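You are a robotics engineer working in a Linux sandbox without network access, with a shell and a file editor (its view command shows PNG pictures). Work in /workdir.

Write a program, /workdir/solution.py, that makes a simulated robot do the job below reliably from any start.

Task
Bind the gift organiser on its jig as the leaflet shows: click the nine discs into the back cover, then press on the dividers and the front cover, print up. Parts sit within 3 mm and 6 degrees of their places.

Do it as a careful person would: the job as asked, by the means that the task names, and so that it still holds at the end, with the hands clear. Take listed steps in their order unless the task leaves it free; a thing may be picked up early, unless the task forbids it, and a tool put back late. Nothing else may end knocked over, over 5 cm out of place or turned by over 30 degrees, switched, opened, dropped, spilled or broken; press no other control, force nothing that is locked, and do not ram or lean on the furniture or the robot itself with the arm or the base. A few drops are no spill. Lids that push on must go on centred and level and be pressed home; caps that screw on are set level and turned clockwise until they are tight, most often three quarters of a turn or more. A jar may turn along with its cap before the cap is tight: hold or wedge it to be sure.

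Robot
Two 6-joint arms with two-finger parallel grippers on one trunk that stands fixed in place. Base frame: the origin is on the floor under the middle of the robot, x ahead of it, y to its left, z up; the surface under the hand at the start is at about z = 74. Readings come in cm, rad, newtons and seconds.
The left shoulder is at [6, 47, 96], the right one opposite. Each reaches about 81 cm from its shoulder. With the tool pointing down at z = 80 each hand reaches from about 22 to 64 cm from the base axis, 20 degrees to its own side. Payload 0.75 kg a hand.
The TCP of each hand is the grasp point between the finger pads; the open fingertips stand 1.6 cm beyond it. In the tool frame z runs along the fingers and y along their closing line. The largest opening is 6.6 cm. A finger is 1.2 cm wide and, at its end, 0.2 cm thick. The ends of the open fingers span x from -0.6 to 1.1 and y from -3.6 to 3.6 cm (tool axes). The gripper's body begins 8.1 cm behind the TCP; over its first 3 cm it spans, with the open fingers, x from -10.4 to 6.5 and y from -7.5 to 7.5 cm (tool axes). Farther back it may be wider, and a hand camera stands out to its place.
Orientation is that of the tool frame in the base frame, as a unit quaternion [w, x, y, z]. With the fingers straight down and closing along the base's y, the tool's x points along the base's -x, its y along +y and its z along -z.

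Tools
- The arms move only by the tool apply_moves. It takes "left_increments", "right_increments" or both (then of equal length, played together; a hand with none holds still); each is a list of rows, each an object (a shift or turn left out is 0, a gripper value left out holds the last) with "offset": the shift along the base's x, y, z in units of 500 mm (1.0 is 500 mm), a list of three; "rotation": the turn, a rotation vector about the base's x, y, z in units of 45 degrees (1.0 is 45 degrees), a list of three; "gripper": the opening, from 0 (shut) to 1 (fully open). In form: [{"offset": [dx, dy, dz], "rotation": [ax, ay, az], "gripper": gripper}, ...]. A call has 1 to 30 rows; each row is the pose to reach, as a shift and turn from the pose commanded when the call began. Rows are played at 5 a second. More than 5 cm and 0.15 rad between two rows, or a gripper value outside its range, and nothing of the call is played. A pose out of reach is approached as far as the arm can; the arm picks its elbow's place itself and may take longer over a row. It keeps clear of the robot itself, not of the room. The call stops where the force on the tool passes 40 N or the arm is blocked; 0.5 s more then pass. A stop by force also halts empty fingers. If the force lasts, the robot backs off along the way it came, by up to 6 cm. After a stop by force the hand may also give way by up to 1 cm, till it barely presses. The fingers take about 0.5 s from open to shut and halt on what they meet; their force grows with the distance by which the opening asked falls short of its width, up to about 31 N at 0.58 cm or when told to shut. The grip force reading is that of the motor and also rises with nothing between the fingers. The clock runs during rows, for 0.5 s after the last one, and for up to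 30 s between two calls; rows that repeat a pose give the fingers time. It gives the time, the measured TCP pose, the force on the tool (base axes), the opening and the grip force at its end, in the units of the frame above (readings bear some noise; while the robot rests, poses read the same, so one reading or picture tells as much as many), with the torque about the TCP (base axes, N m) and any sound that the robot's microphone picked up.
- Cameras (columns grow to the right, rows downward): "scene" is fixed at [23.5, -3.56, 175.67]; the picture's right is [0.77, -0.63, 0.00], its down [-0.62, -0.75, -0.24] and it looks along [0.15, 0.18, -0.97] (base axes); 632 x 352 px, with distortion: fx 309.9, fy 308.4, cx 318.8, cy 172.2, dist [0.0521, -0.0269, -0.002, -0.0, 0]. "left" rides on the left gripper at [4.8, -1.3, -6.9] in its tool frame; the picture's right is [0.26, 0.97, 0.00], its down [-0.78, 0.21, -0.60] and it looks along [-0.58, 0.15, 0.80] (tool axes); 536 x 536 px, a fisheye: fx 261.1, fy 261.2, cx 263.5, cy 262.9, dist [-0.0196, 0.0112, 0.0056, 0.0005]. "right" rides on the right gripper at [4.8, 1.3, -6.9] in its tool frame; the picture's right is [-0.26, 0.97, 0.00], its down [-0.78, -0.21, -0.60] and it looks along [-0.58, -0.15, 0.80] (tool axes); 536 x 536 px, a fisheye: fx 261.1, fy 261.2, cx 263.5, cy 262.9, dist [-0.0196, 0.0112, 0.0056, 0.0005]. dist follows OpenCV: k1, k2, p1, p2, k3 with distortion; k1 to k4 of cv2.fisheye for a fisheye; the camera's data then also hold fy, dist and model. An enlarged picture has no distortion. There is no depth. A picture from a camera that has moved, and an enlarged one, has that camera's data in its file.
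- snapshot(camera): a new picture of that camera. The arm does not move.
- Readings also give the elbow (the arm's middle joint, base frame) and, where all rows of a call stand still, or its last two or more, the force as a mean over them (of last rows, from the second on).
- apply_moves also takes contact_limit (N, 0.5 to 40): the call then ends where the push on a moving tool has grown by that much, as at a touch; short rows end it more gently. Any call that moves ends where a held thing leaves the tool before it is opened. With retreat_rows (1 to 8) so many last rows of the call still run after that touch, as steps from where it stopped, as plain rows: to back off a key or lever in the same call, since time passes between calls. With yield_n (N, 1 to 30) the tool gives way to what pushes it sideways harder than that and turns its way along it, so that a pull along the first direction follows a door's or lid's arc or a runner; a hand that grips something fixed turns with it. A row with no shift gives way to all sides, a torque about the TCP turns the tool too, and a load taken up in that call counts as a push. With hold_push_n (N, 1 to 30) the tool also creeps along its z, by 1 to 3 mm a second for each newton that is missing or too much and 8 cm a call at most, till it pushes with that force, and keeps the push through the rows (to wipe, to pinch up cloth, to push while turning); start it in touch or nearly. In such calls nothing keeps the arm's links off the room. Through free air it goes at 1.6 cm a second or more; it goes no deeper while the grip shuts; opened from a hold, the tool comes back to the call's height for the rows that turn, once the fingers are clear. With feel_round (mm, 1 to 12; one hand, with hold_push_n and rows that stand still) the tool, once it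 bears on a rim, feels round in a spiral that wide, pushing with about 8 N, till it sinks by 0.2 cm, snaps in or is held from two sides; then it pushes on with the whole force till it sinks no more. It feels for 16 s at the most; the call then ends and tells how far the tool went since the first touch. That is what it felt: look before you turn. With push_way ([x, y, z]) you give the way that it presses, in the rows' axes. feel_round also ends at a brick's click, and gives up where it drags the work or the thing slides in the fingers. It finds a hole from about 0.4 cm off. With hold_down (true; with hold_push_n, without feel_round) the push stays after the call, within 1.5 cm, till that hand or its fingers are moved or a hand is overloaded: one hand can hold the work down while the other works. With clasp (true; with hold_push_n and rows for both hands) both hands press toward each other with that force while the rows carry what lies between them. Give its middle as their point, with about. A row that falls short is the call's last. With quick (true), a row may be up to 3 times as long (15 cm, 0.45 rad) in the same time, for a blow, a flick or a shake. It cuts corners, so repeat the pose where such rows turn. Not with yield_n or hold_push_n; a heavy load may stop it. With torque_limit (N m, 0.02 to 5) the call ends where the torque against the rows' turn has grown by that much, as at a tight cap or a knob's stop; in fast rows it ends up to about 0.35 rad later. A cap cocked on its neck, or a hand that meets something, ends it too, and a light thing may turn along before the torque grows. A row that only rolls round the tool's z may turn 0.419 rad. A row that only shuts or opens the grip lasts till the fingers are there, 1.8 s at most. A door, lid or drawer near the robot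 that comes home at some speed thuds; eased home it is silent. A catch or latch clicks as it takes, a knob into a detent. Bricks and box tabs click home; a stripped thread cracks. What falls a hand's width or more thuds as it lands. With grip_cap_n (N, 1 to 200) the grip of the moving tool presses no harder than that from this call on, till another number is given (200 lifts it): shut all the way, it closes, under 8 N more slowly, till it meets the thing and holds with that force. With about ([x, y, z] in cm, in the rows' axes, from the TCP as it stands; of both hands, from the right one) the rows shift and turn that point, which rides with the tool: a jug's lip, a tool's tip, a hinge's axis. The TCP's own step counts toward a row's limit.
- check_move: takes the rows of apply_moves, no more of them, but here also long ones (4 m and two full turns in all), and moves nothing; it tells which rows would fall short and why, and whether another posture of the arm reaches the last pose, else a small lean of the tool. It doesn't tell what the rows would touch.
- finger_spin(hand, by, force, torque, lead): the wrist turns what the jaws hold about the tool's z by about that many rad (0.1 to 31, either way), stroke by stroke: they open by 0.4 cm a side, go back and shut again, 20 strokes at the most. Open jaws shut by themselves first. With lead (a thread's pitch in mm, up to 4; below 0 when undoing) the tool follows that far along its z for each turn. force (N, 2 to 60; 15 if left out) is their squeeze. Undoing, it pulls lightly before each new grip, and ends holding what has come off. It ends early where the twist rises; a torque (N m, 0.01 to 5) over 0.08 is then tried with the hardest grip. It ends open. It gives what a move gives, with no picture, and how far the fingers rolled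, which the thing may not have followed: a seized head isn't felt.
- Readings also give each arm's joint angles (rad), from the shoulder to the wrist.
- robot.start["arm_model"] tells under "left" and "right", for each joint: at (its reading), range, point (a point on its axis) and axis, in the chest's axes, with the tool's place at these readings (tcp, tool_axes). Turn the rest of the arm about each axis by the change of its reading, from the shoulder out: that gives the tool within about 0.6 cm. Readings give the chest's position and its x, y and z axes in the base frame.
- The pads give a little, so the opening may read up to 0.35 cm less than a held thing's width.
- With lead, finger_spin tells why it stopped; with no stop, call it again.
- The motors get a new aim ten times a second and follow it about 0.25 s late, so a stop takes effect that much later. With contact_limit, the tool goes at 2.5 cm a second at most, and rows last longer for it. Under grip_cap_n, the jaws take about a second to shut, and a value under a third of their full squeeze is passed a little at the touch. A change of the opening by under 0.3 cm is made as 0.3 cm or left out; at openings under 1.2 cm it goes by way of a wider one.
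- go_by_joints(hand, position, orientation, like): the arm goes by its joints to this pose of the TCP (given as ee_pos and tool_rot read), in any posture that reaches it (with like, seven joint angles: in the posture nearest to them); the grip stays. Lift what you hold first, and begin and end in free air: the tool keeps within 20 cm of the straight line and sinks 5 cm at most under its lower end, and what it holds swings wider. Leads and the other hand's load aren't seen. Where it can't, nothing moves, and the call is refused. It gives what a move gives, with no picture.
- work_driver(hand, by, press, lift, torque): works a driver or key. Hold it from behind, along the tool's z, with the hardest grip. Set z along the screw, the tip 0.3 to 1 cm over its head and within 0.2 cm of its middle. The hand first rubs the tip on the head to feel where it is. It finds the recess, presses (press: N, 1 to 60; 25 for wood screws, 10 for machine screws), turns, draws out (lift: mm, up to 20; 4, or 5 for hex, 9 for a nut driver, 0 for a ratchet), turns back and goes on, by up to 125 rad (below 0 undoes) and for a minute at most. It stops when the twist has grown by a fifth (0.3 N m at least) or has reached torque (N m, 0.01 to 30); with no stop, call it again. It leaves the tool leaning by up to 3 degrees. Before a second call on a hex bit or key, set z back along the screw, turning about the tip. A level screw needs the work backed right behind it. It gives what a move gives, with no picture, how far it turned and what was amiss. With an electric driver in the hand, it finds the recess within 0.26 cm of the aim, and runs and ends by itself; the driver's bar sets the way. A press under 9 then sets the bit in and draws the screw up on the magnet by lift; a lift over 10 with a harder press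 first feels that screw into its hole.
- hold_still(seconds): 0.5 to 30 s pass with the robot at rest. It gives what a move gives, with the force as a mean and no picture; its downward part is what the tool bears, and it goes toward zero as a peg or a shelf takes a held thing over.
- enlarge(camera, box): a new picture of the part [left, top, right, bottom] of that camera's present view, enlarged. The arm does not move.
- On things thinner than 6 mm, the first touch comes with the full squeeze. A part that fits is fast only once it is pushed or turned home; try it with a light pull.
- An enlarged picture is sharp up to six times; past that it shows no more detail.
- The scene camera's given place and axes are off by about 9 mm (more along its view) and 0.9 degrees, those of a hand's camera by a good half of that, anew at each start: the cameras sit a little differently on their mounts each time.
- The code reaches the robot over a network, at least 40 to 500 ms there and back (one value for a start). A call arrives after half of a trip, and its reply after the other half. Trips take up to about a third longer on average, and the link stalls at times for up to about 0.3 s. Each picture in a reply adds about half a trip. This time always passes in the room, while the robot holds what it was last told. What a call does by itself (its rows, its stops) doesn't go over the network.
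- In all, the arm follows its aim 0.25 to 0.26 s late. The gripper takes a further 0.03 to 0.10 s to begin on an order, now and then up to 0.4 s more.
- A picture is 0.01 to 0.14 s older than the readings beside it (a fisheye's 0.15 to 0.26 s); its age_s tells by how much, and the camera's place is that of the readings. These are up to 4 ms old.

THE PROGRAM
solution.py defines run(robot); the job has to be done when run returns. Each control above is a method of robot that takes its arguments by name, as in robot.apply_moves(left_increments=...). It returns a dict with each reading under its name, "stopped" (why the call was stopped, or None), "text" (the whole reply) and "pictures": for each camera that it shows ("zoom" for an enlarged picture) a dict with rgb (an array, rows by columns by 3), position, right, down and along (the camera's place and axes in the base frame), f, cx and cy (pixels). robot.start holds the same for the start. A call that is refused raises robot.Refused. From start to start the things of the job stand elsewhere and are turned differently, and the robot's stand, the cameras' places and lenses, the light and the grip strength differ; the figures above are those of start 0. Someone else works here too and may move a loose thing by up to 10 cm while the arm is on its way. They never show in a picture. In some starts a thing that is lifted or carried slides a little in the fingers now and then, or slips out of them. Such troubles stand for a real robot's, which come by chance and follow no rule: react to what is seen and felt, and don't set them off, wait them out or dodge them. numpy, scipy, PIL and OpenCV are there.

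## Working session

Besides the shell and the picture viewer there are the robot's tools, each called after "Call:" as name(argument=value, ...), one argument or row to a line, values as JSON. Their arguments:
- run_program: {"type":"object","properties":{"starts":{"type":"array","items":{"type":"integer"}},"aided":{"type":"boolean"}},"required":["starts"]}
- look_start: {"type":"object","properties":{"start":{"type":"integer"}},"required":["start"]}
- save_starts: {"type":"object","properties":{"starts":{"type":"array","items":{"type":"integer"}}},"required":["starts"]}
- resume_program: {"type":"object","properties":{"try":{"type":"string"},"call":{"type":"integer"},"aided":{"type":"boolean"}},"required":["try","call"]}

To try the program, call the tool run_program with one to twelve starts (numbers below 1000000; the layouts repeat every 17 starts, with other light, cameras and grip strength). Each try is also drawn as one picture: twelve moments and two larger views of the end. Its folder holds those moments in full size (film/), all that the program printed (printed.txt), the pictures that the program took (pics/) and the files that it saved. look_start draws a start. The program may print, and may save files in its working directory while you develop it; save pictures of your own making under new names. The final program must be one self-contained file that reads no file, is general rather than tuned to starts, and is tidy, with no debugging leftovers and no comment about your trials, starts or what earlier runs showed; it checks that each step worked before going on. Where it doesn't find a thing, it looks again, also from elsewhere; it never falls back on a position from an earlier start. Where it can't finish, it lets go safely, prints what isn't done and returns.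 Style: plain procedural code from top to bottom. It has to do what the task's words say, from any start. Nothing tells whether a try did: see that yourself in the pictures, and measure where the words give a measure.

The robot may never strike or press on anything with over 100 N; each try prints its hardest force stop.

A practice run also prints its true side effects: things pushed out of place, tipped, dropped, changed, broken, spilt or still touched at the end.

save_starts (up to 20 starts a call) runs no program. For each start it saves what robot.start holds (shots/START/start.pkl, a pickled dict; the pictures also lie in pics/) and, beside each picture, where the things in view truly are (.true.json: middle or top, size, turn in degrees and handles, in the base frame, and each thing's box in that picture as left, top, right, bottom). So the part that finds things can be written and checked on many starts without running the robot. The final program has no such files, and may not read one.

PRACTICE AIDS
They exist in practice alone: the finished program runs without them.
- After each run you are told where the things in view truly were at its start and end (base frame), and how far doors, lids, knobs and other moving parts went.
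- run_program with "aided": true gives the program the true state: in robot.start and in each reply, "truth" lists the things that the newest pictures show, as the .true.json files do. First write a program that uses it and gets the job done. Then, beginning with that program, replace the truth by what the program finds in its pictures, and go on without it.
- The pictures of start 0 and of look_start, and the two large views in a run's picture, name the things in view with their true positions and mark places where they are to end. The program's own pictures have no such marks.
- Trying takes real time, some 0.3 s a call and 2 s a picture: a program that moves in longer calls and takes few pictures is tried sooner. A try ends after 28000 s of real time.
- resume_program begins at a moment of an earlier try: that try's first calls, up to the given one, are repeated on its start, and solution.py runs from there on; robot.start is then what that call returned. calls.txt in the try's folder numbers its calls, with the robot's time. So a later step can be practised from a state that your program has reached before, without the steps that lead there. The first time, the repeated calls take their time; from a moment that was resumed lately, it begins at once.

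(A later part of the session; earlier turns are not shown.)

Call:
run_program(
  starts=[224,225,226,227,228,229,230,231,232,233,234,235],
)

```text
start 224: the program ran to its end; ended at 1140 s after 669 calls; force stops 0; side effects: none; picture: runs/055_start224/film.png
truly, at the start (base frame, cm): gold binding disc middle [43.4, 39.5, 76.3], turned -87.0 degrees; gold binding disc middle [43.7, 34.3, 76.3], turned -87.0 degrees; gold binding disc middle [44.0, 29.1, 76.3], turned -87.0 degrees; gold binding disc middle [50.4, 39.9, 76.3], turned -87.0 degrees; gold binding disc middle [50.7, 34.7, 76.3], turned -87.0 degrees; gold binding disc middle [51.0, 29.5, 76.3], turned -87.0 degrees; gold binding disc middle [57.3, 40.3, 76.3], turned -87.0 degrees; gold binding disc middle [57.6, 35.1, 76.3], turned -87.0 degrees; gold binding disc middle [57.9, 29.9, 76.3], turned -87.0 degrees; green budget divider middle [50.4, -20.8, 84.7], turned 81.0 degrees; yellow gifts divider middle [51.8, -11.9, 84.7], turned 81.0 degrees; pink cards divider middle [49.9, -23.8, 84.7], turned 81.0 degrees; purple party divider middle [51.3, -14.9, 84.7], turned 81.0 degrees; blue menu divider middle [50.9, -17.9, 84.7], turned 81.0 degrees; floral front cover middle [49.5, -26.8, 84.7], turned -99.0 degrees; disc holder middle [50.7, 34.7, 74.8], turned -87.0 degrees
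truly, at the end (base frame, cm): gold binding disc middle [54.5, 18.1, 77.2], turned -90.0 degrees; gold binding disc middle [46.9, 18.1, 77.2], turned -90.0 degrees; gold binding disc middle [39.3, 18.1, 77.2], turned -90.0 degrees; gold binding disc middle [57.0, 18.1, 77.2], turned -90.0 degrees; gold binding disc middle [49.4, 18.1, 77.2], turned -89.0 degrees; gold binding disc middle [41.8, 18.1, 77.2], turned -90.0 degrees; gold binding disc middle [59.6, 18.1, 77.2], turned -90.0 degrees; gold binding disc middle [52.0, 18.1, 77.2], turned -89.0 degrees; gold binding disc middle [44.3, 18.1, 77.2], turned -89.0 degrees; green budget divider middle [49.4, 8.1, 76.8], turned -90.0 degrees; yellow gifts divider middle [49.4, 8.1, 77.0], turned -90.0 degrees; pink cards divider middle [49.3, 8.1, 77.2], turned -90.0 degrees; purple party divider middle [49.4, 8.1, 77.4], turned -90.0 degrees; blue menu divider middle [49.6, 8.1, 77.5], turned -89.0 degrees; floral front cover middle [49.4, 8.1, 77.7], turned -90.0 degrees; red check back cover middle [49.4, 8.1, 76.7], turned -90.0 degrees
Done: nine discs, five dividers and the front cover clicked home.

start 225: the program ran to its end; ended at 1133 s after 615 calls; force stops 0; side effects: none; picture: runs/055_start225/film.png
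truly, at the start (base frame, cm): gold binding disc middle [40.8, 45.4, 76.3], turned -103.0 degrees; gold binding disc middle [39.6, 40.3, 76.3], turned -103.0 degrees; gold binding disc middle [38.4, 35.2, 76.3], turned -103.0 degrees; gold binding disc middle [47.6, 43.7, 76.3], turned -103.0 degrees; gold binding disc middle [46.4, 38.7, 76.3], turned -103.0 degrees; gold binding disc middle [45.2, 33.6, 76.3], turned -103.0 degrees; gold binding disc middle [54.4, 42.1, 76.3], turned -103.0 degrees; gold binding disc middle [53.2, 37.1, 76.3], turned -103.0 degrees; gold binding disc middle [52.0, 32.0, 76.3], turned -103.0 degrees; green budget divider middle [43.4, -15.7, 84.7], turned 104.0 degrees; yellow gifts divider middle [41.2, -6.9, 84.7], turned 104.0 degrees; pink cards divider middle [44.2, -18.6, 84.7], turned 104.0 degrees; purple party divider middle [41.9, -9.8, 84.7], turned 104.0 degrees; blue menu divider middle [42.7, -12.7, 84.7], turned 104.0 degrees; floral front cover middle [44.9, -21.5, 84.7], turned -76.0 degrees; red check back cover middle [44.4, 12.8, 76.7], turned -90.0 degrees
truly, at the end (base frame, cm): gold binding disc middle [49.5, 22.9, 77.2], turned -90.0 degrees; gold binding disc middle [41.9, 22.8, 77.2], turned -91.0 degrees; gold binding disc middle [34.3, 22.8, 77.2], turned -90.0 degrees; gold binding disc middle [52.0, 22.9, 77.2], turned -90.0 degrees; gold binding disc middle [44.4, 22.9, 77.2], turned -90.0 degrees; gold binding disc middle [36.8, 22.8, 77.2], turned -90.0 degrees; gold binding disc middle [54.6, 22.9, 77.2], turned -91.0 degrees; gold binding disc middle [47.0, 22.9, 77.2], turned -90.0 degrees; gold binding disc middle [39.3, 22.8, 77.2], turned -90.0 degrees; green budget divider middle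 [44.4, 12.9, 76.8], turned -90.0 degrees; yellow gifts divider middle [44.4, 12.9, 77.0], turned -90.0 degrees; pink cards divider middle [44.4, 12.9, 77.2], turned -90.0 degrees; purple party divider middle [44.4, 12.9, 77.4], turned -90.0 degrees; blue menu divider middle [44.5, 12.9, 77.5], turned -90.0 degrees; floral front cover middle [44.4, 12.9, 77.7], turned -90.0 degrees; red check back cover middle [44.5, 12.9, 76.7], turned -90.0 degrees
Done: nine discs, five dividers and the front cover clicked home.

start 226: the program ran to its end; ended at 755 s after 525 calls; force stops 0; side effects: none; picture: runs/055_start226/film.png
truly, at the start (base frame, cm): gold binding disc middle [34.5, 39.6, 76.3], turned -101.0 degrees; gold binding disc middle [33.5, 34.5, 76.3], turned -101.0 degrees; gold binding disc middle [32.5, 29.4, 76.3], turned -101.0 degrees; gold binding disc middle [41.4, 38.2, 76.3], turned -101.0 degrees; gold binding disc middle [40.4, 33.1, 76.3], turned -101.0 degrees; gold binding disc middle [39.3, 28.1, 76.3], turned -101.0 degrees; gold binding disc middle [48.2, 36.9, 76.3], turned -101.0 degrees; gold binding disc middle [47.2, 31.8, 76.3], turned -101.0 degrees; gold binding disc middle [46.2, 26.7, 76.3], turned -101.0 degrees; green budget divider middle [38.4, -19.9, 84.7], turned 86.0 degrees; yellow gifts divider middle [39.1, -10.9, 84.7], turned 86.0 degrees; pink cards divider middle [38.2, -22.9, 84.7], turned 86.0 degrees; purple party divider middle [38.9, -13.9, 84.7], turned 86.0 degrees; blue menu divider middle [38.7, -16.9, 84.7], turned 86.0 degrees; floral front cover middle [38.0, -25.9, 84.7], turned -94.0 degrees; disc holder middle [40.4, 33.1, 74.8], turned -101.0 degrees
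truly, at the end (base frame, cm): gold binding disc middle [44.6, 17.9, 77.2], turned -91.0 degrees; gold binding disc middle [37.0, 17.9, 77.2], turned -91.0 degrees; gold binding disc middle [29.4, 17.9, 77.2], turned -91.0 degrees; gold binding disc middle [47.2, 17.9, 77.2], turned -91.0 degrees; gold binding disc middle [39.6, 17.9, 77.2], turned -90.0 degrees; gold binding disc middle [31.9, 17.9, 77.2], turned -90.0 degrees; gold binding disc middle [49.7, 17.9, 77.2], turned -91.0 degrees; gold binding disc middle [42.1, 17.9, 77.2], turned -91.0 degrees; gold binding disc middle [34.5, 17.9, 77.2], turned -91.0 degrees; green budget divider middle [39.5, 7.9, 76.8], turned -91.0 degrees; yellow gifts divider middle [39.5, 7.9, 77.0], turned -91.0 degrees; pink cards divider middle [39.5, 7.9, 77.2], turned -91.0 degrees; purple party divider middle [39.5, 7.9, 77.4], turned -90.0 degrees; blue menu divider middle [39.6, 7.9, 77.5], turned -90.0 degrees; floral front cover middle [39.5, 7.9, 77.7], turned -90.0 degrees; red check back cover middle [39.6, 7.9, 76.7], turned -90.0 degrees
Done: nine discs, five dividers and the front cover clicked home.

start 227: the program ran to its end; ended at 970 s after 592 calls; force stops 0; side effects: none; picture: runs/055_start227/film.png
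truly, at the start (base frame, cm): gold binding disc middle [35.2, 37.6, 76.3], turned -87.0 degrees; gold binding disc middle [35.4, 32.4, 76.3], turned -87.0 degrees; gold binding disc middle [35.7, 27.2, 76.3], turned -87.0 degrees; gold binding disc middle [42.2, 38.0, 76.3], turned -87.0 degrees; gold binding disc middle [42.4, 32.8, 76.3], turned -87.0 degrees; gold binding disc middle [42.7, 27.6, 76.3], turned -87.0 degrees; gold binding disc middle [49.2, 38.3, 76.3], turned -87.0 degrees; gold binding disc middle [49.4, 33.1, 76.3], turned -87.0 degrees; gold binding disc middle [49.7, 27.9, 76.3], turned -87.0 degrees; green budget divider middle [38.9, -20.4, 84.7], turned 97.0 degrees; yellow gifts divider middle [37.8, -11.5, 84.7], turned 97.0 degrees; pink cards divider middle [39.3, -23.4, 84.7], turned 97.0 degrees; purple party divider middle [38.2, -14.5, 84.7], turned 97.0 degrees; blue menu divider middle [38.5, -17.5, 84.7], turned 97.0 degrees; floral front cover middle [39.7, -26.5, 84.7], turned -83.0 degrees; red check back cover middle [39.4, 7.8, 76.7], turned -90.0 degrees
truly, at the end (base frame, cm): gold binding disc middle [44.5, 17.8, 77.2], turned -90.0 degrees; gold binding disc middle [36.9, 17.8, 77.2], turned -89.0 degrees; gold binding disc middle [29.2, 17.8, 77.2], turned -90.0 degrees; gold binding disc middle [47.0, 17.8, 77.2], turned -89.0 degrees; gold binding disc middle [39.4, 17.8, 77.2], turned -89.0 degrees; gold binding disc middle [31.8, 17.8, 77.2], turned -89.0 degrees; gold binding disc middle [49.6, 17.8, 77.2], turned -90.0 degrees; gold binding disc middle [41.9, 17.8, 77.2], turned -90.0 degrees; gold binding disc middle [34.3, 17.8, 77.2], turned -90.0 degrees; green budget divider middle [39.4, 7.8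, 76.8], turned -90.0 degrees; yellow gifts divider middle [39.4, 7.8, 77.0], turned -90.0 degrees; pink cards divider middle [39.4, 7.8, 77.2], turned -90.0 degrees; purple party divider middle [39.4, 7.8, 77.4], turned -90.0 degrees; blue menu divider middle [39.5, 7.8, 77.5], turned -90.0 degrees; floral front cover middle [39.4, 7.8, 77.7], turned -90.0 degrees; red check back cover middle [39.4, 7.8, 76.7], turned -90.0 degrees
Done: nine discs, five dividers and the front cover clicked home.

start 228: the program ran to its end; ended at 879 s after 601 calls; force stops 0; side effects: none; picture: runs/055_start228/film.png
truly, at the start (base frame, cm): gold binding disc middle [39.3, 38.7, 76.3], turned -81.0 degrees; gold binding disc middle [40.2, 33.6, 76.3], turned -81.0 degrees; gold binding disc middle [41.0, 28.4, 76.3], turned -81.0 degrees; gold binding disc middle [46.2, 39.8, 76.3], turned -81.0 degrees; gold binding disc middle [47.1, 34.7, 76.3], turned -81.0 degrees; gold binding disc middle [47.9, 29.5, 76.3], turned -81.0 degrees; gold binding disc middle [53.1, 40.9, 76.3], turned -81.0 degrees; gold binding disc middle [54.0, 35.8, 76.3], turned -81.0 degrees; gold binding disc middle [54.8, 30.7, 76.3], turned -81.0 degrees; green budget divider middle [42.4, -20.4, 84.7], turned 90.0 degrees; yellow gifts divider middle [42.4, -11.4, 84.7], turned 90.0 degrees; pink cards divider middle [42.4, -23.4, 84.7], turned 90.0 degrees; purple party divider middle [42.4, -14.4, 84.7], turned 90.0 degrees; blue menu divider middle [42.4, -17.4, 84.7], turned 90.0 degrees; floral front cover middle [42.4, -26.5, 84.7], turned -90.0 degrees; red check back cover middle [44.4, 7.8, 76.7], turned -90.0 degrees
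truly, at the end (base frame, cm): gold binding disc middle [49.5, 17.9, 77.2], turned -90.0 degrees; gold binding disc middle [41.9, 17.9, 77.2], turned -90.0 degrees; gold binding disc middle [34.3, 17.9, 77.2], turned -90.0 degrees; gold binding disc middle [52.0, 17.9, 77.2], turned -90.0 degrees; gold binding disc middle [44.4, 17.9, 77.2], turned -89.0 degrees; gold binding disc middle [36.8, 17.9, 77.2], turned -90.0 degrees; gold binding disc middle [54.6, 17.9, 77.2], turned -90.0 degrees; gold binding disc middle [47.0, 17.9, 77.2], turned -91.0 degrees; gold binding disc middle [39.3, 17.9, 77.2], turned -91.0 degrees; green budget divider middle [44.4, 7.9, 76.8], turned -90.0 degrees; yellow gifts divider middle [44.4, 7.9, 77.0], turned -90.0 degrees; pink cards divider middle [44.4, 7.9, 77.2], turned -90.0 degrees; purple party divider middle [44.4, 7.9, 77.4], turned -90.0 degrees; blue menu divider middle [44.5, 7.9, 77.5], turned -90.0 degrees; floral front cover middle [44.4, 7.9, 77.7], turned -90.0 degrees; red check back cover middle [44.4, 7.9, 76.7], turned -90.0 degrees
Done: nine discs, five dividers and the front cover clicked home.

start 229: the program ran to its end; ended at 859 s after 565 calls; force stops 0; side effects: none; picture: runs/055_start229/film.png
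truly, at the start (base frame, cm): gold binding disc middle [31.9, 38.4, 76.3], turned -85.0 degrees; gold binding disc middle [32.3, 33.2, 76.3], turned -85.0 degrees; gold binding disc middle [32.7, 28.0, 76.3], turned -85.0 degrees; gold binding disc middle [38.8, 39.0, 76.3], turned -85.0 degrees; gold binding disc middle [39.3, 33.8, 76.3], turned -85.0 degrees; gold binding disc middle [39.7, 28.6, 76.3], turned -85.0 degrees; gold binding disc middle [45.8, 39.5, 76.3], turned -85.0 degrees; gold binding disc middle [46.2, 34.4, 76.3], turned -85.0 degrees; gold binding disc middle [46.7, 29.2, 76.3], turned -85.0 degrees; green budget divider middle [39.4, -19.9, 84.7], turned 90.0 degrees; yellow gifts divider middle [39.4, -10.9, 84.7], turned 90.0 degrees; pink cards divider middle [39.4, -22.9, 84.7], turned 90.0 degrees; purple party divider middle [39.4, -13.9, 84.7], turned 90.0 degrees; blue menu divider middle [39.4, -16.9, 84.7], turned 90.0 degrees; floral front cover middle [39.4, -26.0, 84.7], turned -90.0 degrees; red check back cover middle [39.4, 7.8, 76.7], turned -90.0 degrees
truly, at the end (base frame, cm): gold binding disc middle [44.5, 17.9, 77.2], turned -90.0 degrees; gold binding disc middle [36.9, 17.8, 77.2], turned -90.0 degrees; gold binding disc middle [29.3, 17.8, 77.2], turned -90.0 degrees; gold binding disc middle [47.0, 17.9, 77.2], turned -90.0 degrees; gold binding disc middle [39.4, 17.9, 77.2], turned -89.0 degrees; gold binding disc middle [31.8, 17.8, 77.2], turned -89.0 degrees; gold binding disc middle [49.6, 17.9, 77.2], turned -90.0 degrees; gold binding disc middle [42.0, 17.9, 77.2], turned -89.0 degrees; gold binding disc middle [34.3, 17.8, 77.2], turned -90.0 degrees; green budget divider middle [39.4, 7.9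, 76.8], turned -90.0 degrees; yellow gifts divider middle [39.4, 7.9, 77.0], turned -90.0 degrees; pink cards divider middle [39.4, 7.9, 77.2], turned -90.0 degrees; purple party divider middle [39.4, 7.9, 77.4], turned -90.0 degrees; blue menu divider middle [39.4, 7.9, 77.5], turned -90.0 degrees; floral front cover middle [39.4, 7.9, 77.7], turned -90.0 degrees; red check back cover middle [39.5, 7.9, 76.7], turned -90.0 degrees
Done: nine discs, five dividers and the front cover clicked home.

start 230: the program ran to its end; ended at 844 s after 581 calls; force stops 0; side effects: none; picture: runs/055_start230/film.png
truly, at the start (base frame, cm): gold binding disc middle [30.6, 36.5, 76.3], turned -77.0 degrees; gold binding disc middle [31.7, 31.5, 76.3], turned -77.0 degrees; gold binding disc middle [32.9, 26.4, 76.3], turned -77.0 degrees; gold binding disc middle [37.5, 38.1, 76.3], turned -77.0 degrees; gold binding disc middle [38.6, 33.0, 76.3], turned -77.0 degrees; gold binding disc middle [39.7, 27.9, 76.3], turned -77.0 degrees; gold binding disc middle [44.3, 39.6, 76.3], turned -77.0 degrees; gold binding disc middle [45.4, 34.5, 76.3], turned -77.0 degrees; gold binding disc middle [46.5, 29.4, 76.3], turned -77.0 degrees; green budget divider middle [38.5, -19.8, 84.7], turned 92.0 degrees; yellow gifts divider middle [38.2, -10.8, 84.7], turned 92.0 degrees; pink cards divider middle [38.7, -22.8, 84.7], turned 92.0 degrees; purple party divider middle [38.3, -13.8, 84.7], turned 92.0 degrees; blue menu divider middle [38.4, -16.8, 84.7], turned 92.0 degrees; floral front cover middle [38.8, -25.9, 84.7], turned -88.0 degrees; red check back cover middle [39.4, 7.8, 76.7], turned -90.0 degrees
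truly, at the end (base frame, cm): gold binding disc middle [44.5, 17.9, 77.2], turned -89.0 degrees; gold binding disc middle [36.9, 17.9, 77.2], turned -90.0 degrees; gold binding disc middle [29.2, 17.9, 77.2], turned -88.0 degrees; gold binding disc middle [47.0, 17.8, 77.2], turned -90.0 degrees; gold binding disc middle [39.4, 17.9, 77.2], turned -90.0 degrees; gold binding disc middle [31.8, 17.9, 77.2], turned -89.0 degrees; gold binding disc middle [49.6, 17.8, 77.2], turned -89.0 degrees; gold binding disc middle [41.9, 17.9, 77.2], turned -90.0 degrees; gold binding disc middle [34.3, 17.9, 77.2], turned -89.0 degrees; green budget divider middle [39.3, 7.9, 76.8], turned -90.0 degrees; yellow gifts divider middle [39.4, 7.9, 77.0], turned -90.0 degrees; pink cards divider middle [39.3, 7.9, 77.2], turned -91.0 degrees; purple party divider middle [39.4, 7.9, 77.4], turned -90.0 degrees; blue menu divider middle [39.4, 7.9, 77.5], turned -90.0 degrees; floral front cover middle [39.4, 7.9, 77.7], turned -90.0 degrees; red check back cover middle [39.4, 7.9, 76.7], turned -90.0 degrees
Done: nine discs, five dividers and the front cover clicked home.

start 231: the program ran to its end; ended at 790 s after 552 calls; force stops 0; side effects: none; picture: runs/055_start231/film.png
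truly, at the start (base frame, cm): gold binding disc middle [35.5, 45.4, 76.3], turned -95.0 degrees; gold binding disc middle [35.0, 40.2, 76.3], turned -95.0 degrees; gold binding disc middle [34.6, 35.1, 76.3], turned -95.0 degrees; gold binding disc middle [42.5, 44.8, 76.3], turned -95.0 degrees; gold binding disc middle [42.0, 39.6, 76.3], turned -95.0 degrees; gold binding disc middle [41.5, 34.4, 76.3], turned -95.0 degrees; gold binding disc middle [49.4, 44.1, 76.3], turned -95.0 degrees; gold binding disc middle [49.0, 39.0, 76.3], turned -95.0 degrees; gold binding disc middle [48.5, 33.8, 76.3], turned -95.0 degrees; green budget divider middle [39.1, -15.6, 84.7], turned 89.0 degrees; yellow gifts divider middle [39.2, -6.6, 84.7], turned 89.0 degrees; pink cards divider middle [39.1, -18.6, 84.7], turned 89.0 degrees; purple party divider middle [39.2, -9.6, 84.7], turned 89.0 degrees; blue menu divider middle [39.2, -12.6, 84.7], turned 89.0 degrees; floral front cover middle [39.0, -21.7, 84.7], turned -91.0 degrees; red check back cover middle [39.4, 12.8, 76.7], turned -90.0 degrees
truly, at the end (base frame, cm): gold binding disc middle [44.5, 22.8, 77.2], turned -90.0 degrees; gold binding disc middle [36.9, 22.8, 77.2], turned -90.0 degrees; gold binding disc middle [29.2, 22.8, 77.2], turned -89.0 degrees; gold binding disc middle [47.0, 22.8, 77.2], turned -90.0 degrees; gold binding disc middle [39.4, 22.8, 77.2], turned -91.0 degrees; gold binding disc middle [31.8, 22.8, 77.2], turned -91.0 degrees; gold binding disc middle [49.6, 22.8, 77.2], turned -90.0 degrees; gold binding disc middle [41.9, 22.8, 77.2], turned -90.0 degrees; gold binding disc middle [34.3, 22.8, 77.2], turned -90.0 degrees; green budget divider middle [39.4, 12.8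, 76.8], turned -90.0 degrees; yellow gifts divider middle [39.4, 12.8, 77.0], turned -90.0 degrees; pink cards divider middle [39.4, 12.8, 77.2], turned -90.0 degrees; purple party divider middle [39.4, 12.8, 77.4], turned -90.0 degrees; blue menu divider middle [39.4, 12.8, 77.5], turned -90.0 degrees; floral front cover middle [39.4, 12.8, 77.7], turned -90.0 degrees; red check back cover middle [39.4, 12.8, 76.7], turned -90.0 degrees
Done: nine discs, five dividers and the front cover clicked home.

start 232: the program ran to its end; ended at 1030 s after 575 calls; force stops 0; side effects: none; picture: runs/055_start232/film.png
truly, at the start (base frame, cm): gold binding disc middle [32.8, 38.5, 76.3], turned -89.0 degrees; gold binding disc middle [32.9, 33.3, 76.3], turned -89.0 degrees; gold binding disc middle [33.1, 28.1, 76.3], turned -89.0 degrees; gold binding disc middle [39.8, 38.6, 76.3], turned -89.0 degrees; gold binding disc middle [39.9, 33.4, 76.3], turned -89.0 degrees; gold binding disc middle [40.1, 28.2, 76.3], turned -89.0 degrees; gold binding disc middle [46.8, 38.8, 76.3], turned -89.0 degrees; gold binding disc middle [46.9, 33.6, 76.3], turned -89.0 degrees; gold binding disc middle [47.0, 28.4, 76.3], turned -89.0 degrees; green budget divider middle [39.8, -19.4, 84.7], turned 97.0 degrees; yellow gifts divider middle [38.6, -10.5, 84.7], turned 97.0 degrees; pink cards divider middle [40.1, -22.4, 84.7], turned 97.0 degrees; purple party divider middle [39.0, -13.5, 84.7], turned 97.0 degrees; blue menu divider middle [39.4, -16.5, 84.7], turned 97.0 degrees; floral front cover middle [40.5, -25.5, 84.7], turned -83.0 degrees; red check back cover middle [39.4, 7.8, 76.7], turned -90.0 degrees
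truly, at the end (base frame, cm): gold binding disc middle [44.5, 17.9, 77.2], turned -90.0 degrees; gold binding disc middle [36.9, 17.9, 77.2], turned -88.0 degrees; gold binding disc middle [29.3, 17.9, 77.2], turned -89.0 degrees; gold binding disc middle [47.0, 17.9, 77.2], turned -90.0 degrees; gold binding disc middle [39.4, 17.9, 77.2], turned -89.0 degrees; gold binding disc middle [31.8, 17.9, 77.2], turned -90.0 degrees; gold binding disc middle [49.6, 17.9, 77.2], turned -90.0 degrees; gold binding disc middle [42.0, 17.9, 77.2], turned -90.0 degrees; gold binding disc middle [34.3, 17.9, 77.2], turned -90.0 degrees; green budget divider middle [39.4, 7.9, 76.8], turned -90.0 degrees; yellow gifts divider middle [39.4, 7.9, 77.0], turned -90.0 degrees; pink cards divider middle [39.4, 7.9, 77.2], turned -90.0 degrees; purple party divider middle [39.4, 7.9, 77.4], turned -90.0 degrees; blue menu divider middle [39.5, 7.9, 77.5], turned -90.0 degrees; floral front cover middle [39.4, 7.9, 77.7], turned -90.0 degrees; red check back cover middle [39.4, 7.9, 76.7], turned -90.0 degrees
Done: nine discs, five dividers and the front cover clicked home.

start 233: the program ran to its end; ended at 804 s after 516 calls; force stops 0; side effects: none; picture: runs/055_start233/film.png
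truly, at the start (base frame, cm): gold binding disc middle [33.4, 39.4, 76.3], turned -100.0 degrees; gold binding disc middle [32.5, 34.3, 76.3], turned -100.0 degrees; gold binding disc middle [31.6, 29.2, 76.3], turned -100.0 degrees; gold binding disc middle [40.3, 38.2, 76.3], turned -100.0 degrees; gold binding disc middle [39.4, 33.0, 76.3], turned -100.0 degrees; gold binding disc middle [38.5, 27.9, 76.3], turned -100.0 degrees; gold binding disc middle [47.2, 36.9, 76.3], turned -100.0 degrees; gold binding disc middle [46.3, 31.8, 76.3], turned -100.0 degrees; gold binding disc middle [45.3, 26.7, 76.3], turned -100.0 degrees; green budget divider middle [39.1, -20.8, 84.7], turned 102.0 degrees; yellow gifts divider middle [37.3, -12.0, 84.7], turned 102.0 degrees; pink cards divider middle [39.7, -23.8, 84.7], turned 102.0 degrees; purple party divider middle [37.9, -15.0, 84.7], turned 102.0 degrees; blue menu divider middle [38.5, -17.9, 84.7], turned 102.0 degrees; floral front cover middle [40.4, -26.8, 84.7], turned -78.0 degrees; red check back cover middle [39.4, 7.8, 76.7], turned -90.0 degrees
truly, at the end (base frame, cm): gold binding disc middle [44.5, 17.8, 77.2], turned -90.0 degrees; gold binding disc middle [36.9, 17.8, 77.2], turned -90.0 degrees; gold binding disc middle [29.3, 17.8, 77.2], turned -90.0 degrees; gold binding disc middle [47.0, 17.8, 77.2], turned -90.0 degrees; gold binding disc middle [39.4, 17.8, 77.2], turned -90.0 degrees; gold binding disc middle [31.8, 17.8, 77.2], turned -89.0 degrees; gold binding disc middle [49.6, 17.9, 77.2], turned -90.0 degrees; gold binding disc middle [42.0, 17.8, 77.2], turned -90.0 degrees; gold binding disc middle [34.3, 17.8, 77.2], turned -89.0 degrees; green budget divider middle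 [39.4, 7.8, 76.8], turned -90.0 degrees; yellow gifts divider middle [39.4, 7.8, 77.0], turned -90.0 degrees; pink cards divider middle [39.4, 7.8, 77.2], turned -90.0 degrees; purple party divider middle [39.4, 7.8, 77.4], turned -90.0 degrees; blue menu divider middle [39.4, 7.8, 77.5], turned -90.0 degrees; floral front cover middle [39.4, 7.8, 77.7], turned -90.0 degrees; red check back cover middle [39.4, 7.8, 76.7], turned -90.0 degrees
Done: nine discs, five dividers and the front cover clicked home.

start 234: the program ran to its end; ended at 771 s after 577 calls; force stops 0; side effects: none; picture: runs/055_start234/film.png
truly, at the start (base frame, cm): gold binding disc middle [34.2, 42.8, 76.3], turned -75.0 degrees; gold binding disc middle [35.5, 37.8, 76.3], turned -75.0 degrees; gold binding disc middle [36.9, 32.7, 76.3], turned -75.0 degrees; gold binding disc middle [40.9, 44.6, 76.3], turned -75.0 degrees; gold binding disc middle [42.3, 39.6, 76.3], turned -75.0 degrees; gold binding disc middle [43.6, 34.6, 76.3], turned -75.0 degrees; gold binding disc middle [47.7, 46.4, 76.3], turned -75.0 degrees; gold binding disc middle [49.0, 41.4, 76.3], turned -75.0 degrees; gold binding disc middle [50.4, 36.4, 76.3], turned -75.0 degrees; green budget divider middle [39.3, -15.5, 84.7], turned 82.0 degrees; yellow gifts divider middle [40.5, -6.6, 84.7], turned 82.0 degrees; pink cards divider middle [38.9, -18.5, 84.7], turned 82.0 degrees; purple party divider middle [40.1, -9.6, 84.7], turned 82.0 degrees; blue menu divider middle [39.7, -12.5, 84.7], turned 82.0 degrees; floral front cover middle [38.4, -21.5, 84.7], turned -98.0 degrees; red check back cover middle [39.4, 12.8, 76.7], turned -90.0 degrees
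truly, at the end (base frame, cm): gold binding disc middle [44.5, 22.8, 77.2], turned -90.0 degrees; gold binding disc middle [36.8, 22.8, 77.2], turned -90.0 degrees; gold binding disc middle [29.2, 22.8, 77.2], turned -90.0 degrees; gold binding disc middle [47.0, 22.8, 77.2], turned -90.0 degrees; gold binding disc middle [39.4, 22.8, 77.2], turned -90.0 degrees; gold binding disc middle [31.8, 22.8, 77.2], turned -90.0 degrees; gold binding disc middle [49.5, 22.8, 77.2], turned -90.0 degrees; gold binding disc middle [41.9, 22.8, 77.2], turned -90.0 degrees; gold binding disc middle [34.3, 22.8, 77.2], turned -89.0 degrees; green budget divider middle [39.4, 12.8, 76.8], turned -90.0 degrees; yellow gifts divider middle [39.4, 12.8, 77.0], turned -90.0 degrees; pink cards divider middle [39.3, 12.8, 77.2], turned -90.0 degrees; purple party divider middle [39.4, 12.8, 77.4], turned -90.0 degrees; blue menu divider middle [39.4, 12.8, 77.5], turned -90.0 degrees; floral front cover middle [39.4, 12.8, 77.7], turned -90.0 degrees; red check back cover middle [39.4, 12.8, 76.7], turned -90.0 degrees
Done: nine discs, five dividers and the front cover clicked home.

start 235: the program ran to its end; ended at 891 s after 645 calls; force stops 0; side effects: none; picture: runs/055_start235/film.png
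truly, at the start (base frame, cm): gold binding disc middle [39.7, 42.7, 76.3], turned -94.0 degrees; gold binding disc middle [39.3, 37.5, 76.3], turned -94.0 degrees; gold binding disc middle [38.9, 32.3, 76.3], turned -94.0 degrees; gold binding disc middle [46.7, 42.2, 76.3], turned -94.0 degrees; gold binding disc middle [46.3, 37.0, 76.3], turned -94.0 degrees; gold binding disc middle [45.9, 31.8, 76.3], turned -94.0 degrees; gold binding disc middle [53.6, 41.7, 76.3], turned -94.0 degrees; gold binding disc middle [53.2, 36.5, 76.3], turned -94.0 degrees; gold binding disc middle [52.9, 31.3, 76.3], turned -94.0 degrees; green budget divider middle [43.9, -15.4, 84.7], turned 85.0 degrees; yellow gifts divider middle [44.7, -6.4, 84.7], turned 85.0 degrees; pink cards divider middle [43.7, -18.4, 84.7], turned 85.0 degrees; purple party divider middle [44.4, -9.4, 84.7], turned 85.0 degrees; blue menu divider middle [44.2, -12.4, 84.7], turned 85.0 degrees; floral front cover middle [43.4, -21.5, 84.7], turned -95.0 degrees; red christmas t-shirt middle [67.5, -40.6, 78.2], its own corners (two of the hem, then the upper outer ends) [[66.8, -33.4, 74.6], [68.6, -40.4, 74.5], [57.4, -44.9, 74.5], [75.5, -35.4, 74.5]], the middle of its top edge [66.0, -46.5, 75.1], 18% lying open
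truly, at the end (base frame, cm): gold binding disc middle [49.5, 22.8, 77.2], turned -90.0 degrees; gold binding disc middle [41.8, 22.8, 77.2], turned -89.0 degrees; gold binding disc middle [34.2, 22.8, 77.2], turned -90.0 degrees; gold binding disc middle [52.0, 22.8, 77.2], turned -89.0 degrees; gold binding disc middle [44.4, 22.8, 77.2], turned -90.0 degrees; gold binding disc middle [36.8, 22.8, 77.2], turned -90.0 degrees; gold binding disc middle [54.5, 22.8, 77.2], turned -90.0 degrees; gold binding disc middle [46.9, 22.8, 77.2], turned -90.0 degrees; gold binding disc middle [39.3, 22.8, 77.2], turned -89.0 degrees; green budget divider middle [44.4, 12.8, 76.8], turned -90.0 degrees; yellow gifts divider middle [44.4, 12.8, 77.0], turned -90.0 degrees; pink cards divider middle [44.4, 12.8, 77.2], turned -90.0 degrees; purple party divider middle [44.4, 12.8, 77.4], turned -89.0 degrees; blue menu divider middle [44.4, 12.8, 77.5], turned -89.0 degrees; floral front cover middle [44.4, 12.8, 77.7], turned -90.0 degrees; red check back cover middle [44.4, 12.8, 76.7], turned -90.0 degrees
Done: nine discs, five dividers and the front cover clicked home.
```

View /workdir/runs/055_start224/film.png

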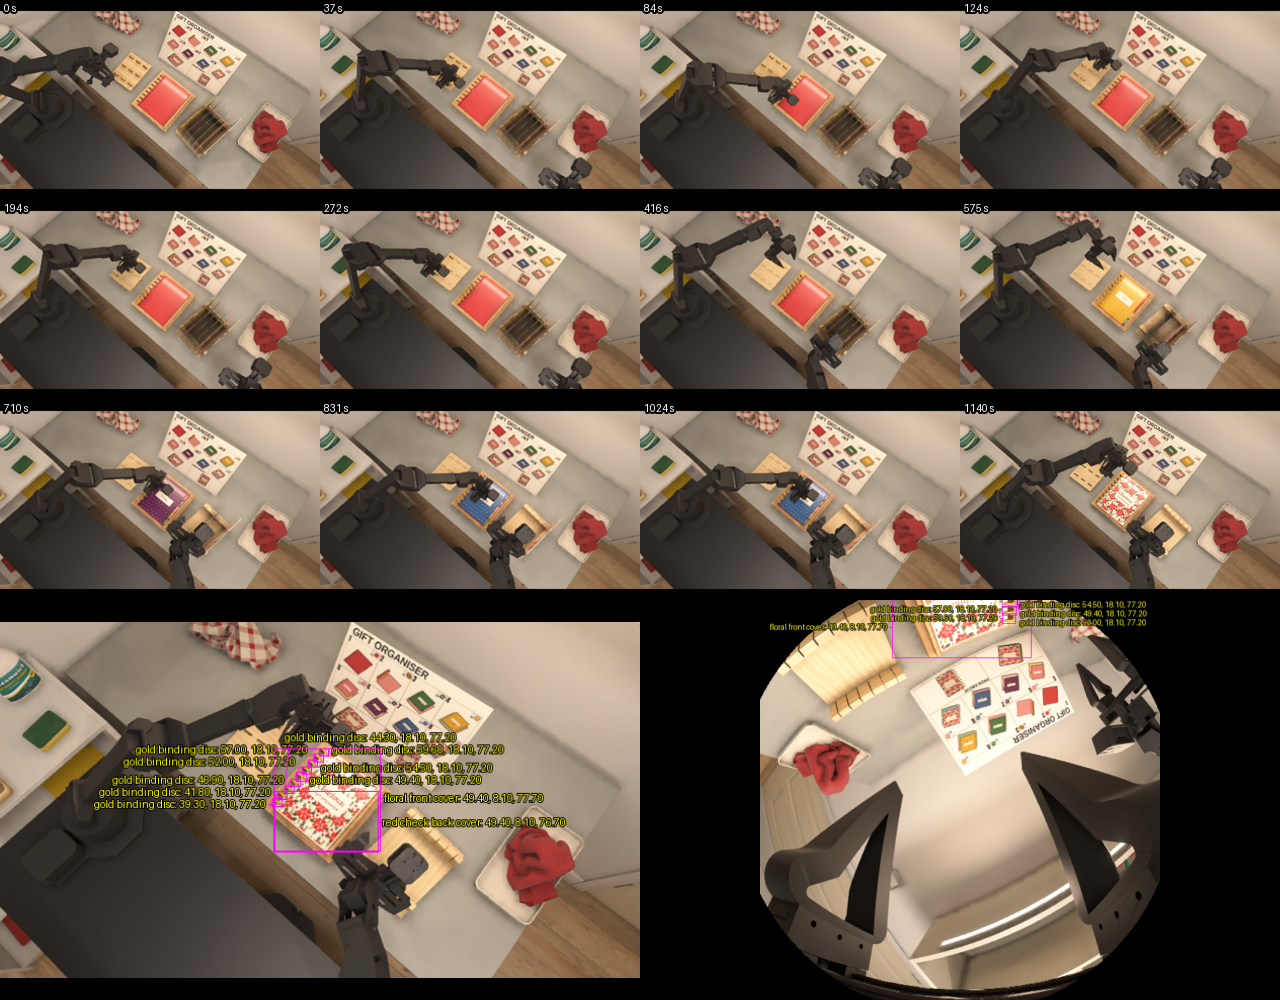

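```bash
cd /workdir; ls runs/055_start224 runs/055_start224/film; head -30 runs/055_start224/calls.txt; for s in $(seq 224 235); do echo $s; cat runs/055_start$s/printed.txt | head -5; done
```

```text
runs/055_start224:
calls.txt
film
film.png
pics
printed.txt
solution.py

runs/055_start224/film:
00_0s.png
01_37s.png
02_84s.png
03_124s.png
04_194s.png
05_272s.png
06_416s.png
07_575s.png
08_710s.png
09_831s.png
10_1024s.png
11_1140s.png
1 1.7 s apply_moves
2 4.5 s apply_moves
3 4.8 s snapshot
4 6.6 s apply_moves
5 9.1 s apply_moves
6 13.2 s apply_moves
7 13.5 s snapshot
8 14.0 s snapshot
9 16.8 s apply_moves
10 17.1 s snapshot
11 17.6 s snapshot
12 18.4 s snapshot
13 19.1 s snapshot
14 22.1 s apply_moves
15 22.4 s snapshot
16 25.0 s apply_moves
17 25.2 s snapshot
18 27.6 s apply_moves
19 27.9 s snapshot
20 29.9 s apply_moves
21 31.7 s apply_moves
22 32.0 s snapshot
23 33.8 s apply_moves
24 35.4 s apply_moves
25 36.8 s apply_moves
26 38.2 s apply_moves
27 40.0 s apply_moves
28 41.2 s apply_moves
29 43.2 s apply_moves
30 45.2 s apply_moves
224
Done: nine discs, five dividers and the front cover clicked home.
225
Done: nine discs, five dividers and the front cover clicked home.
226
Done: nine discs, five dividers and the front cover clicked home.
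227
Done: nine discs, five dividers and the front cover clicked home.
228
Done: nine discs, five dividers and the front cover clicked home.
229
Done: nine discs, five dividers and the front cover clicked home.
230
Done: nine discs, five dividers and the front cover clicked home.
231
Done: nine discs, five dividers and the front cover clicked home.
232
Done: nine discs, five dividers and the front cover clicked home.
233
Done: nine discs, five dividers and the front cover clicked home.
234
Done: nine discs, five dividers and the front cover clicked home.
235
Done: nine discs, five dividers and the front cover clicked home.
```

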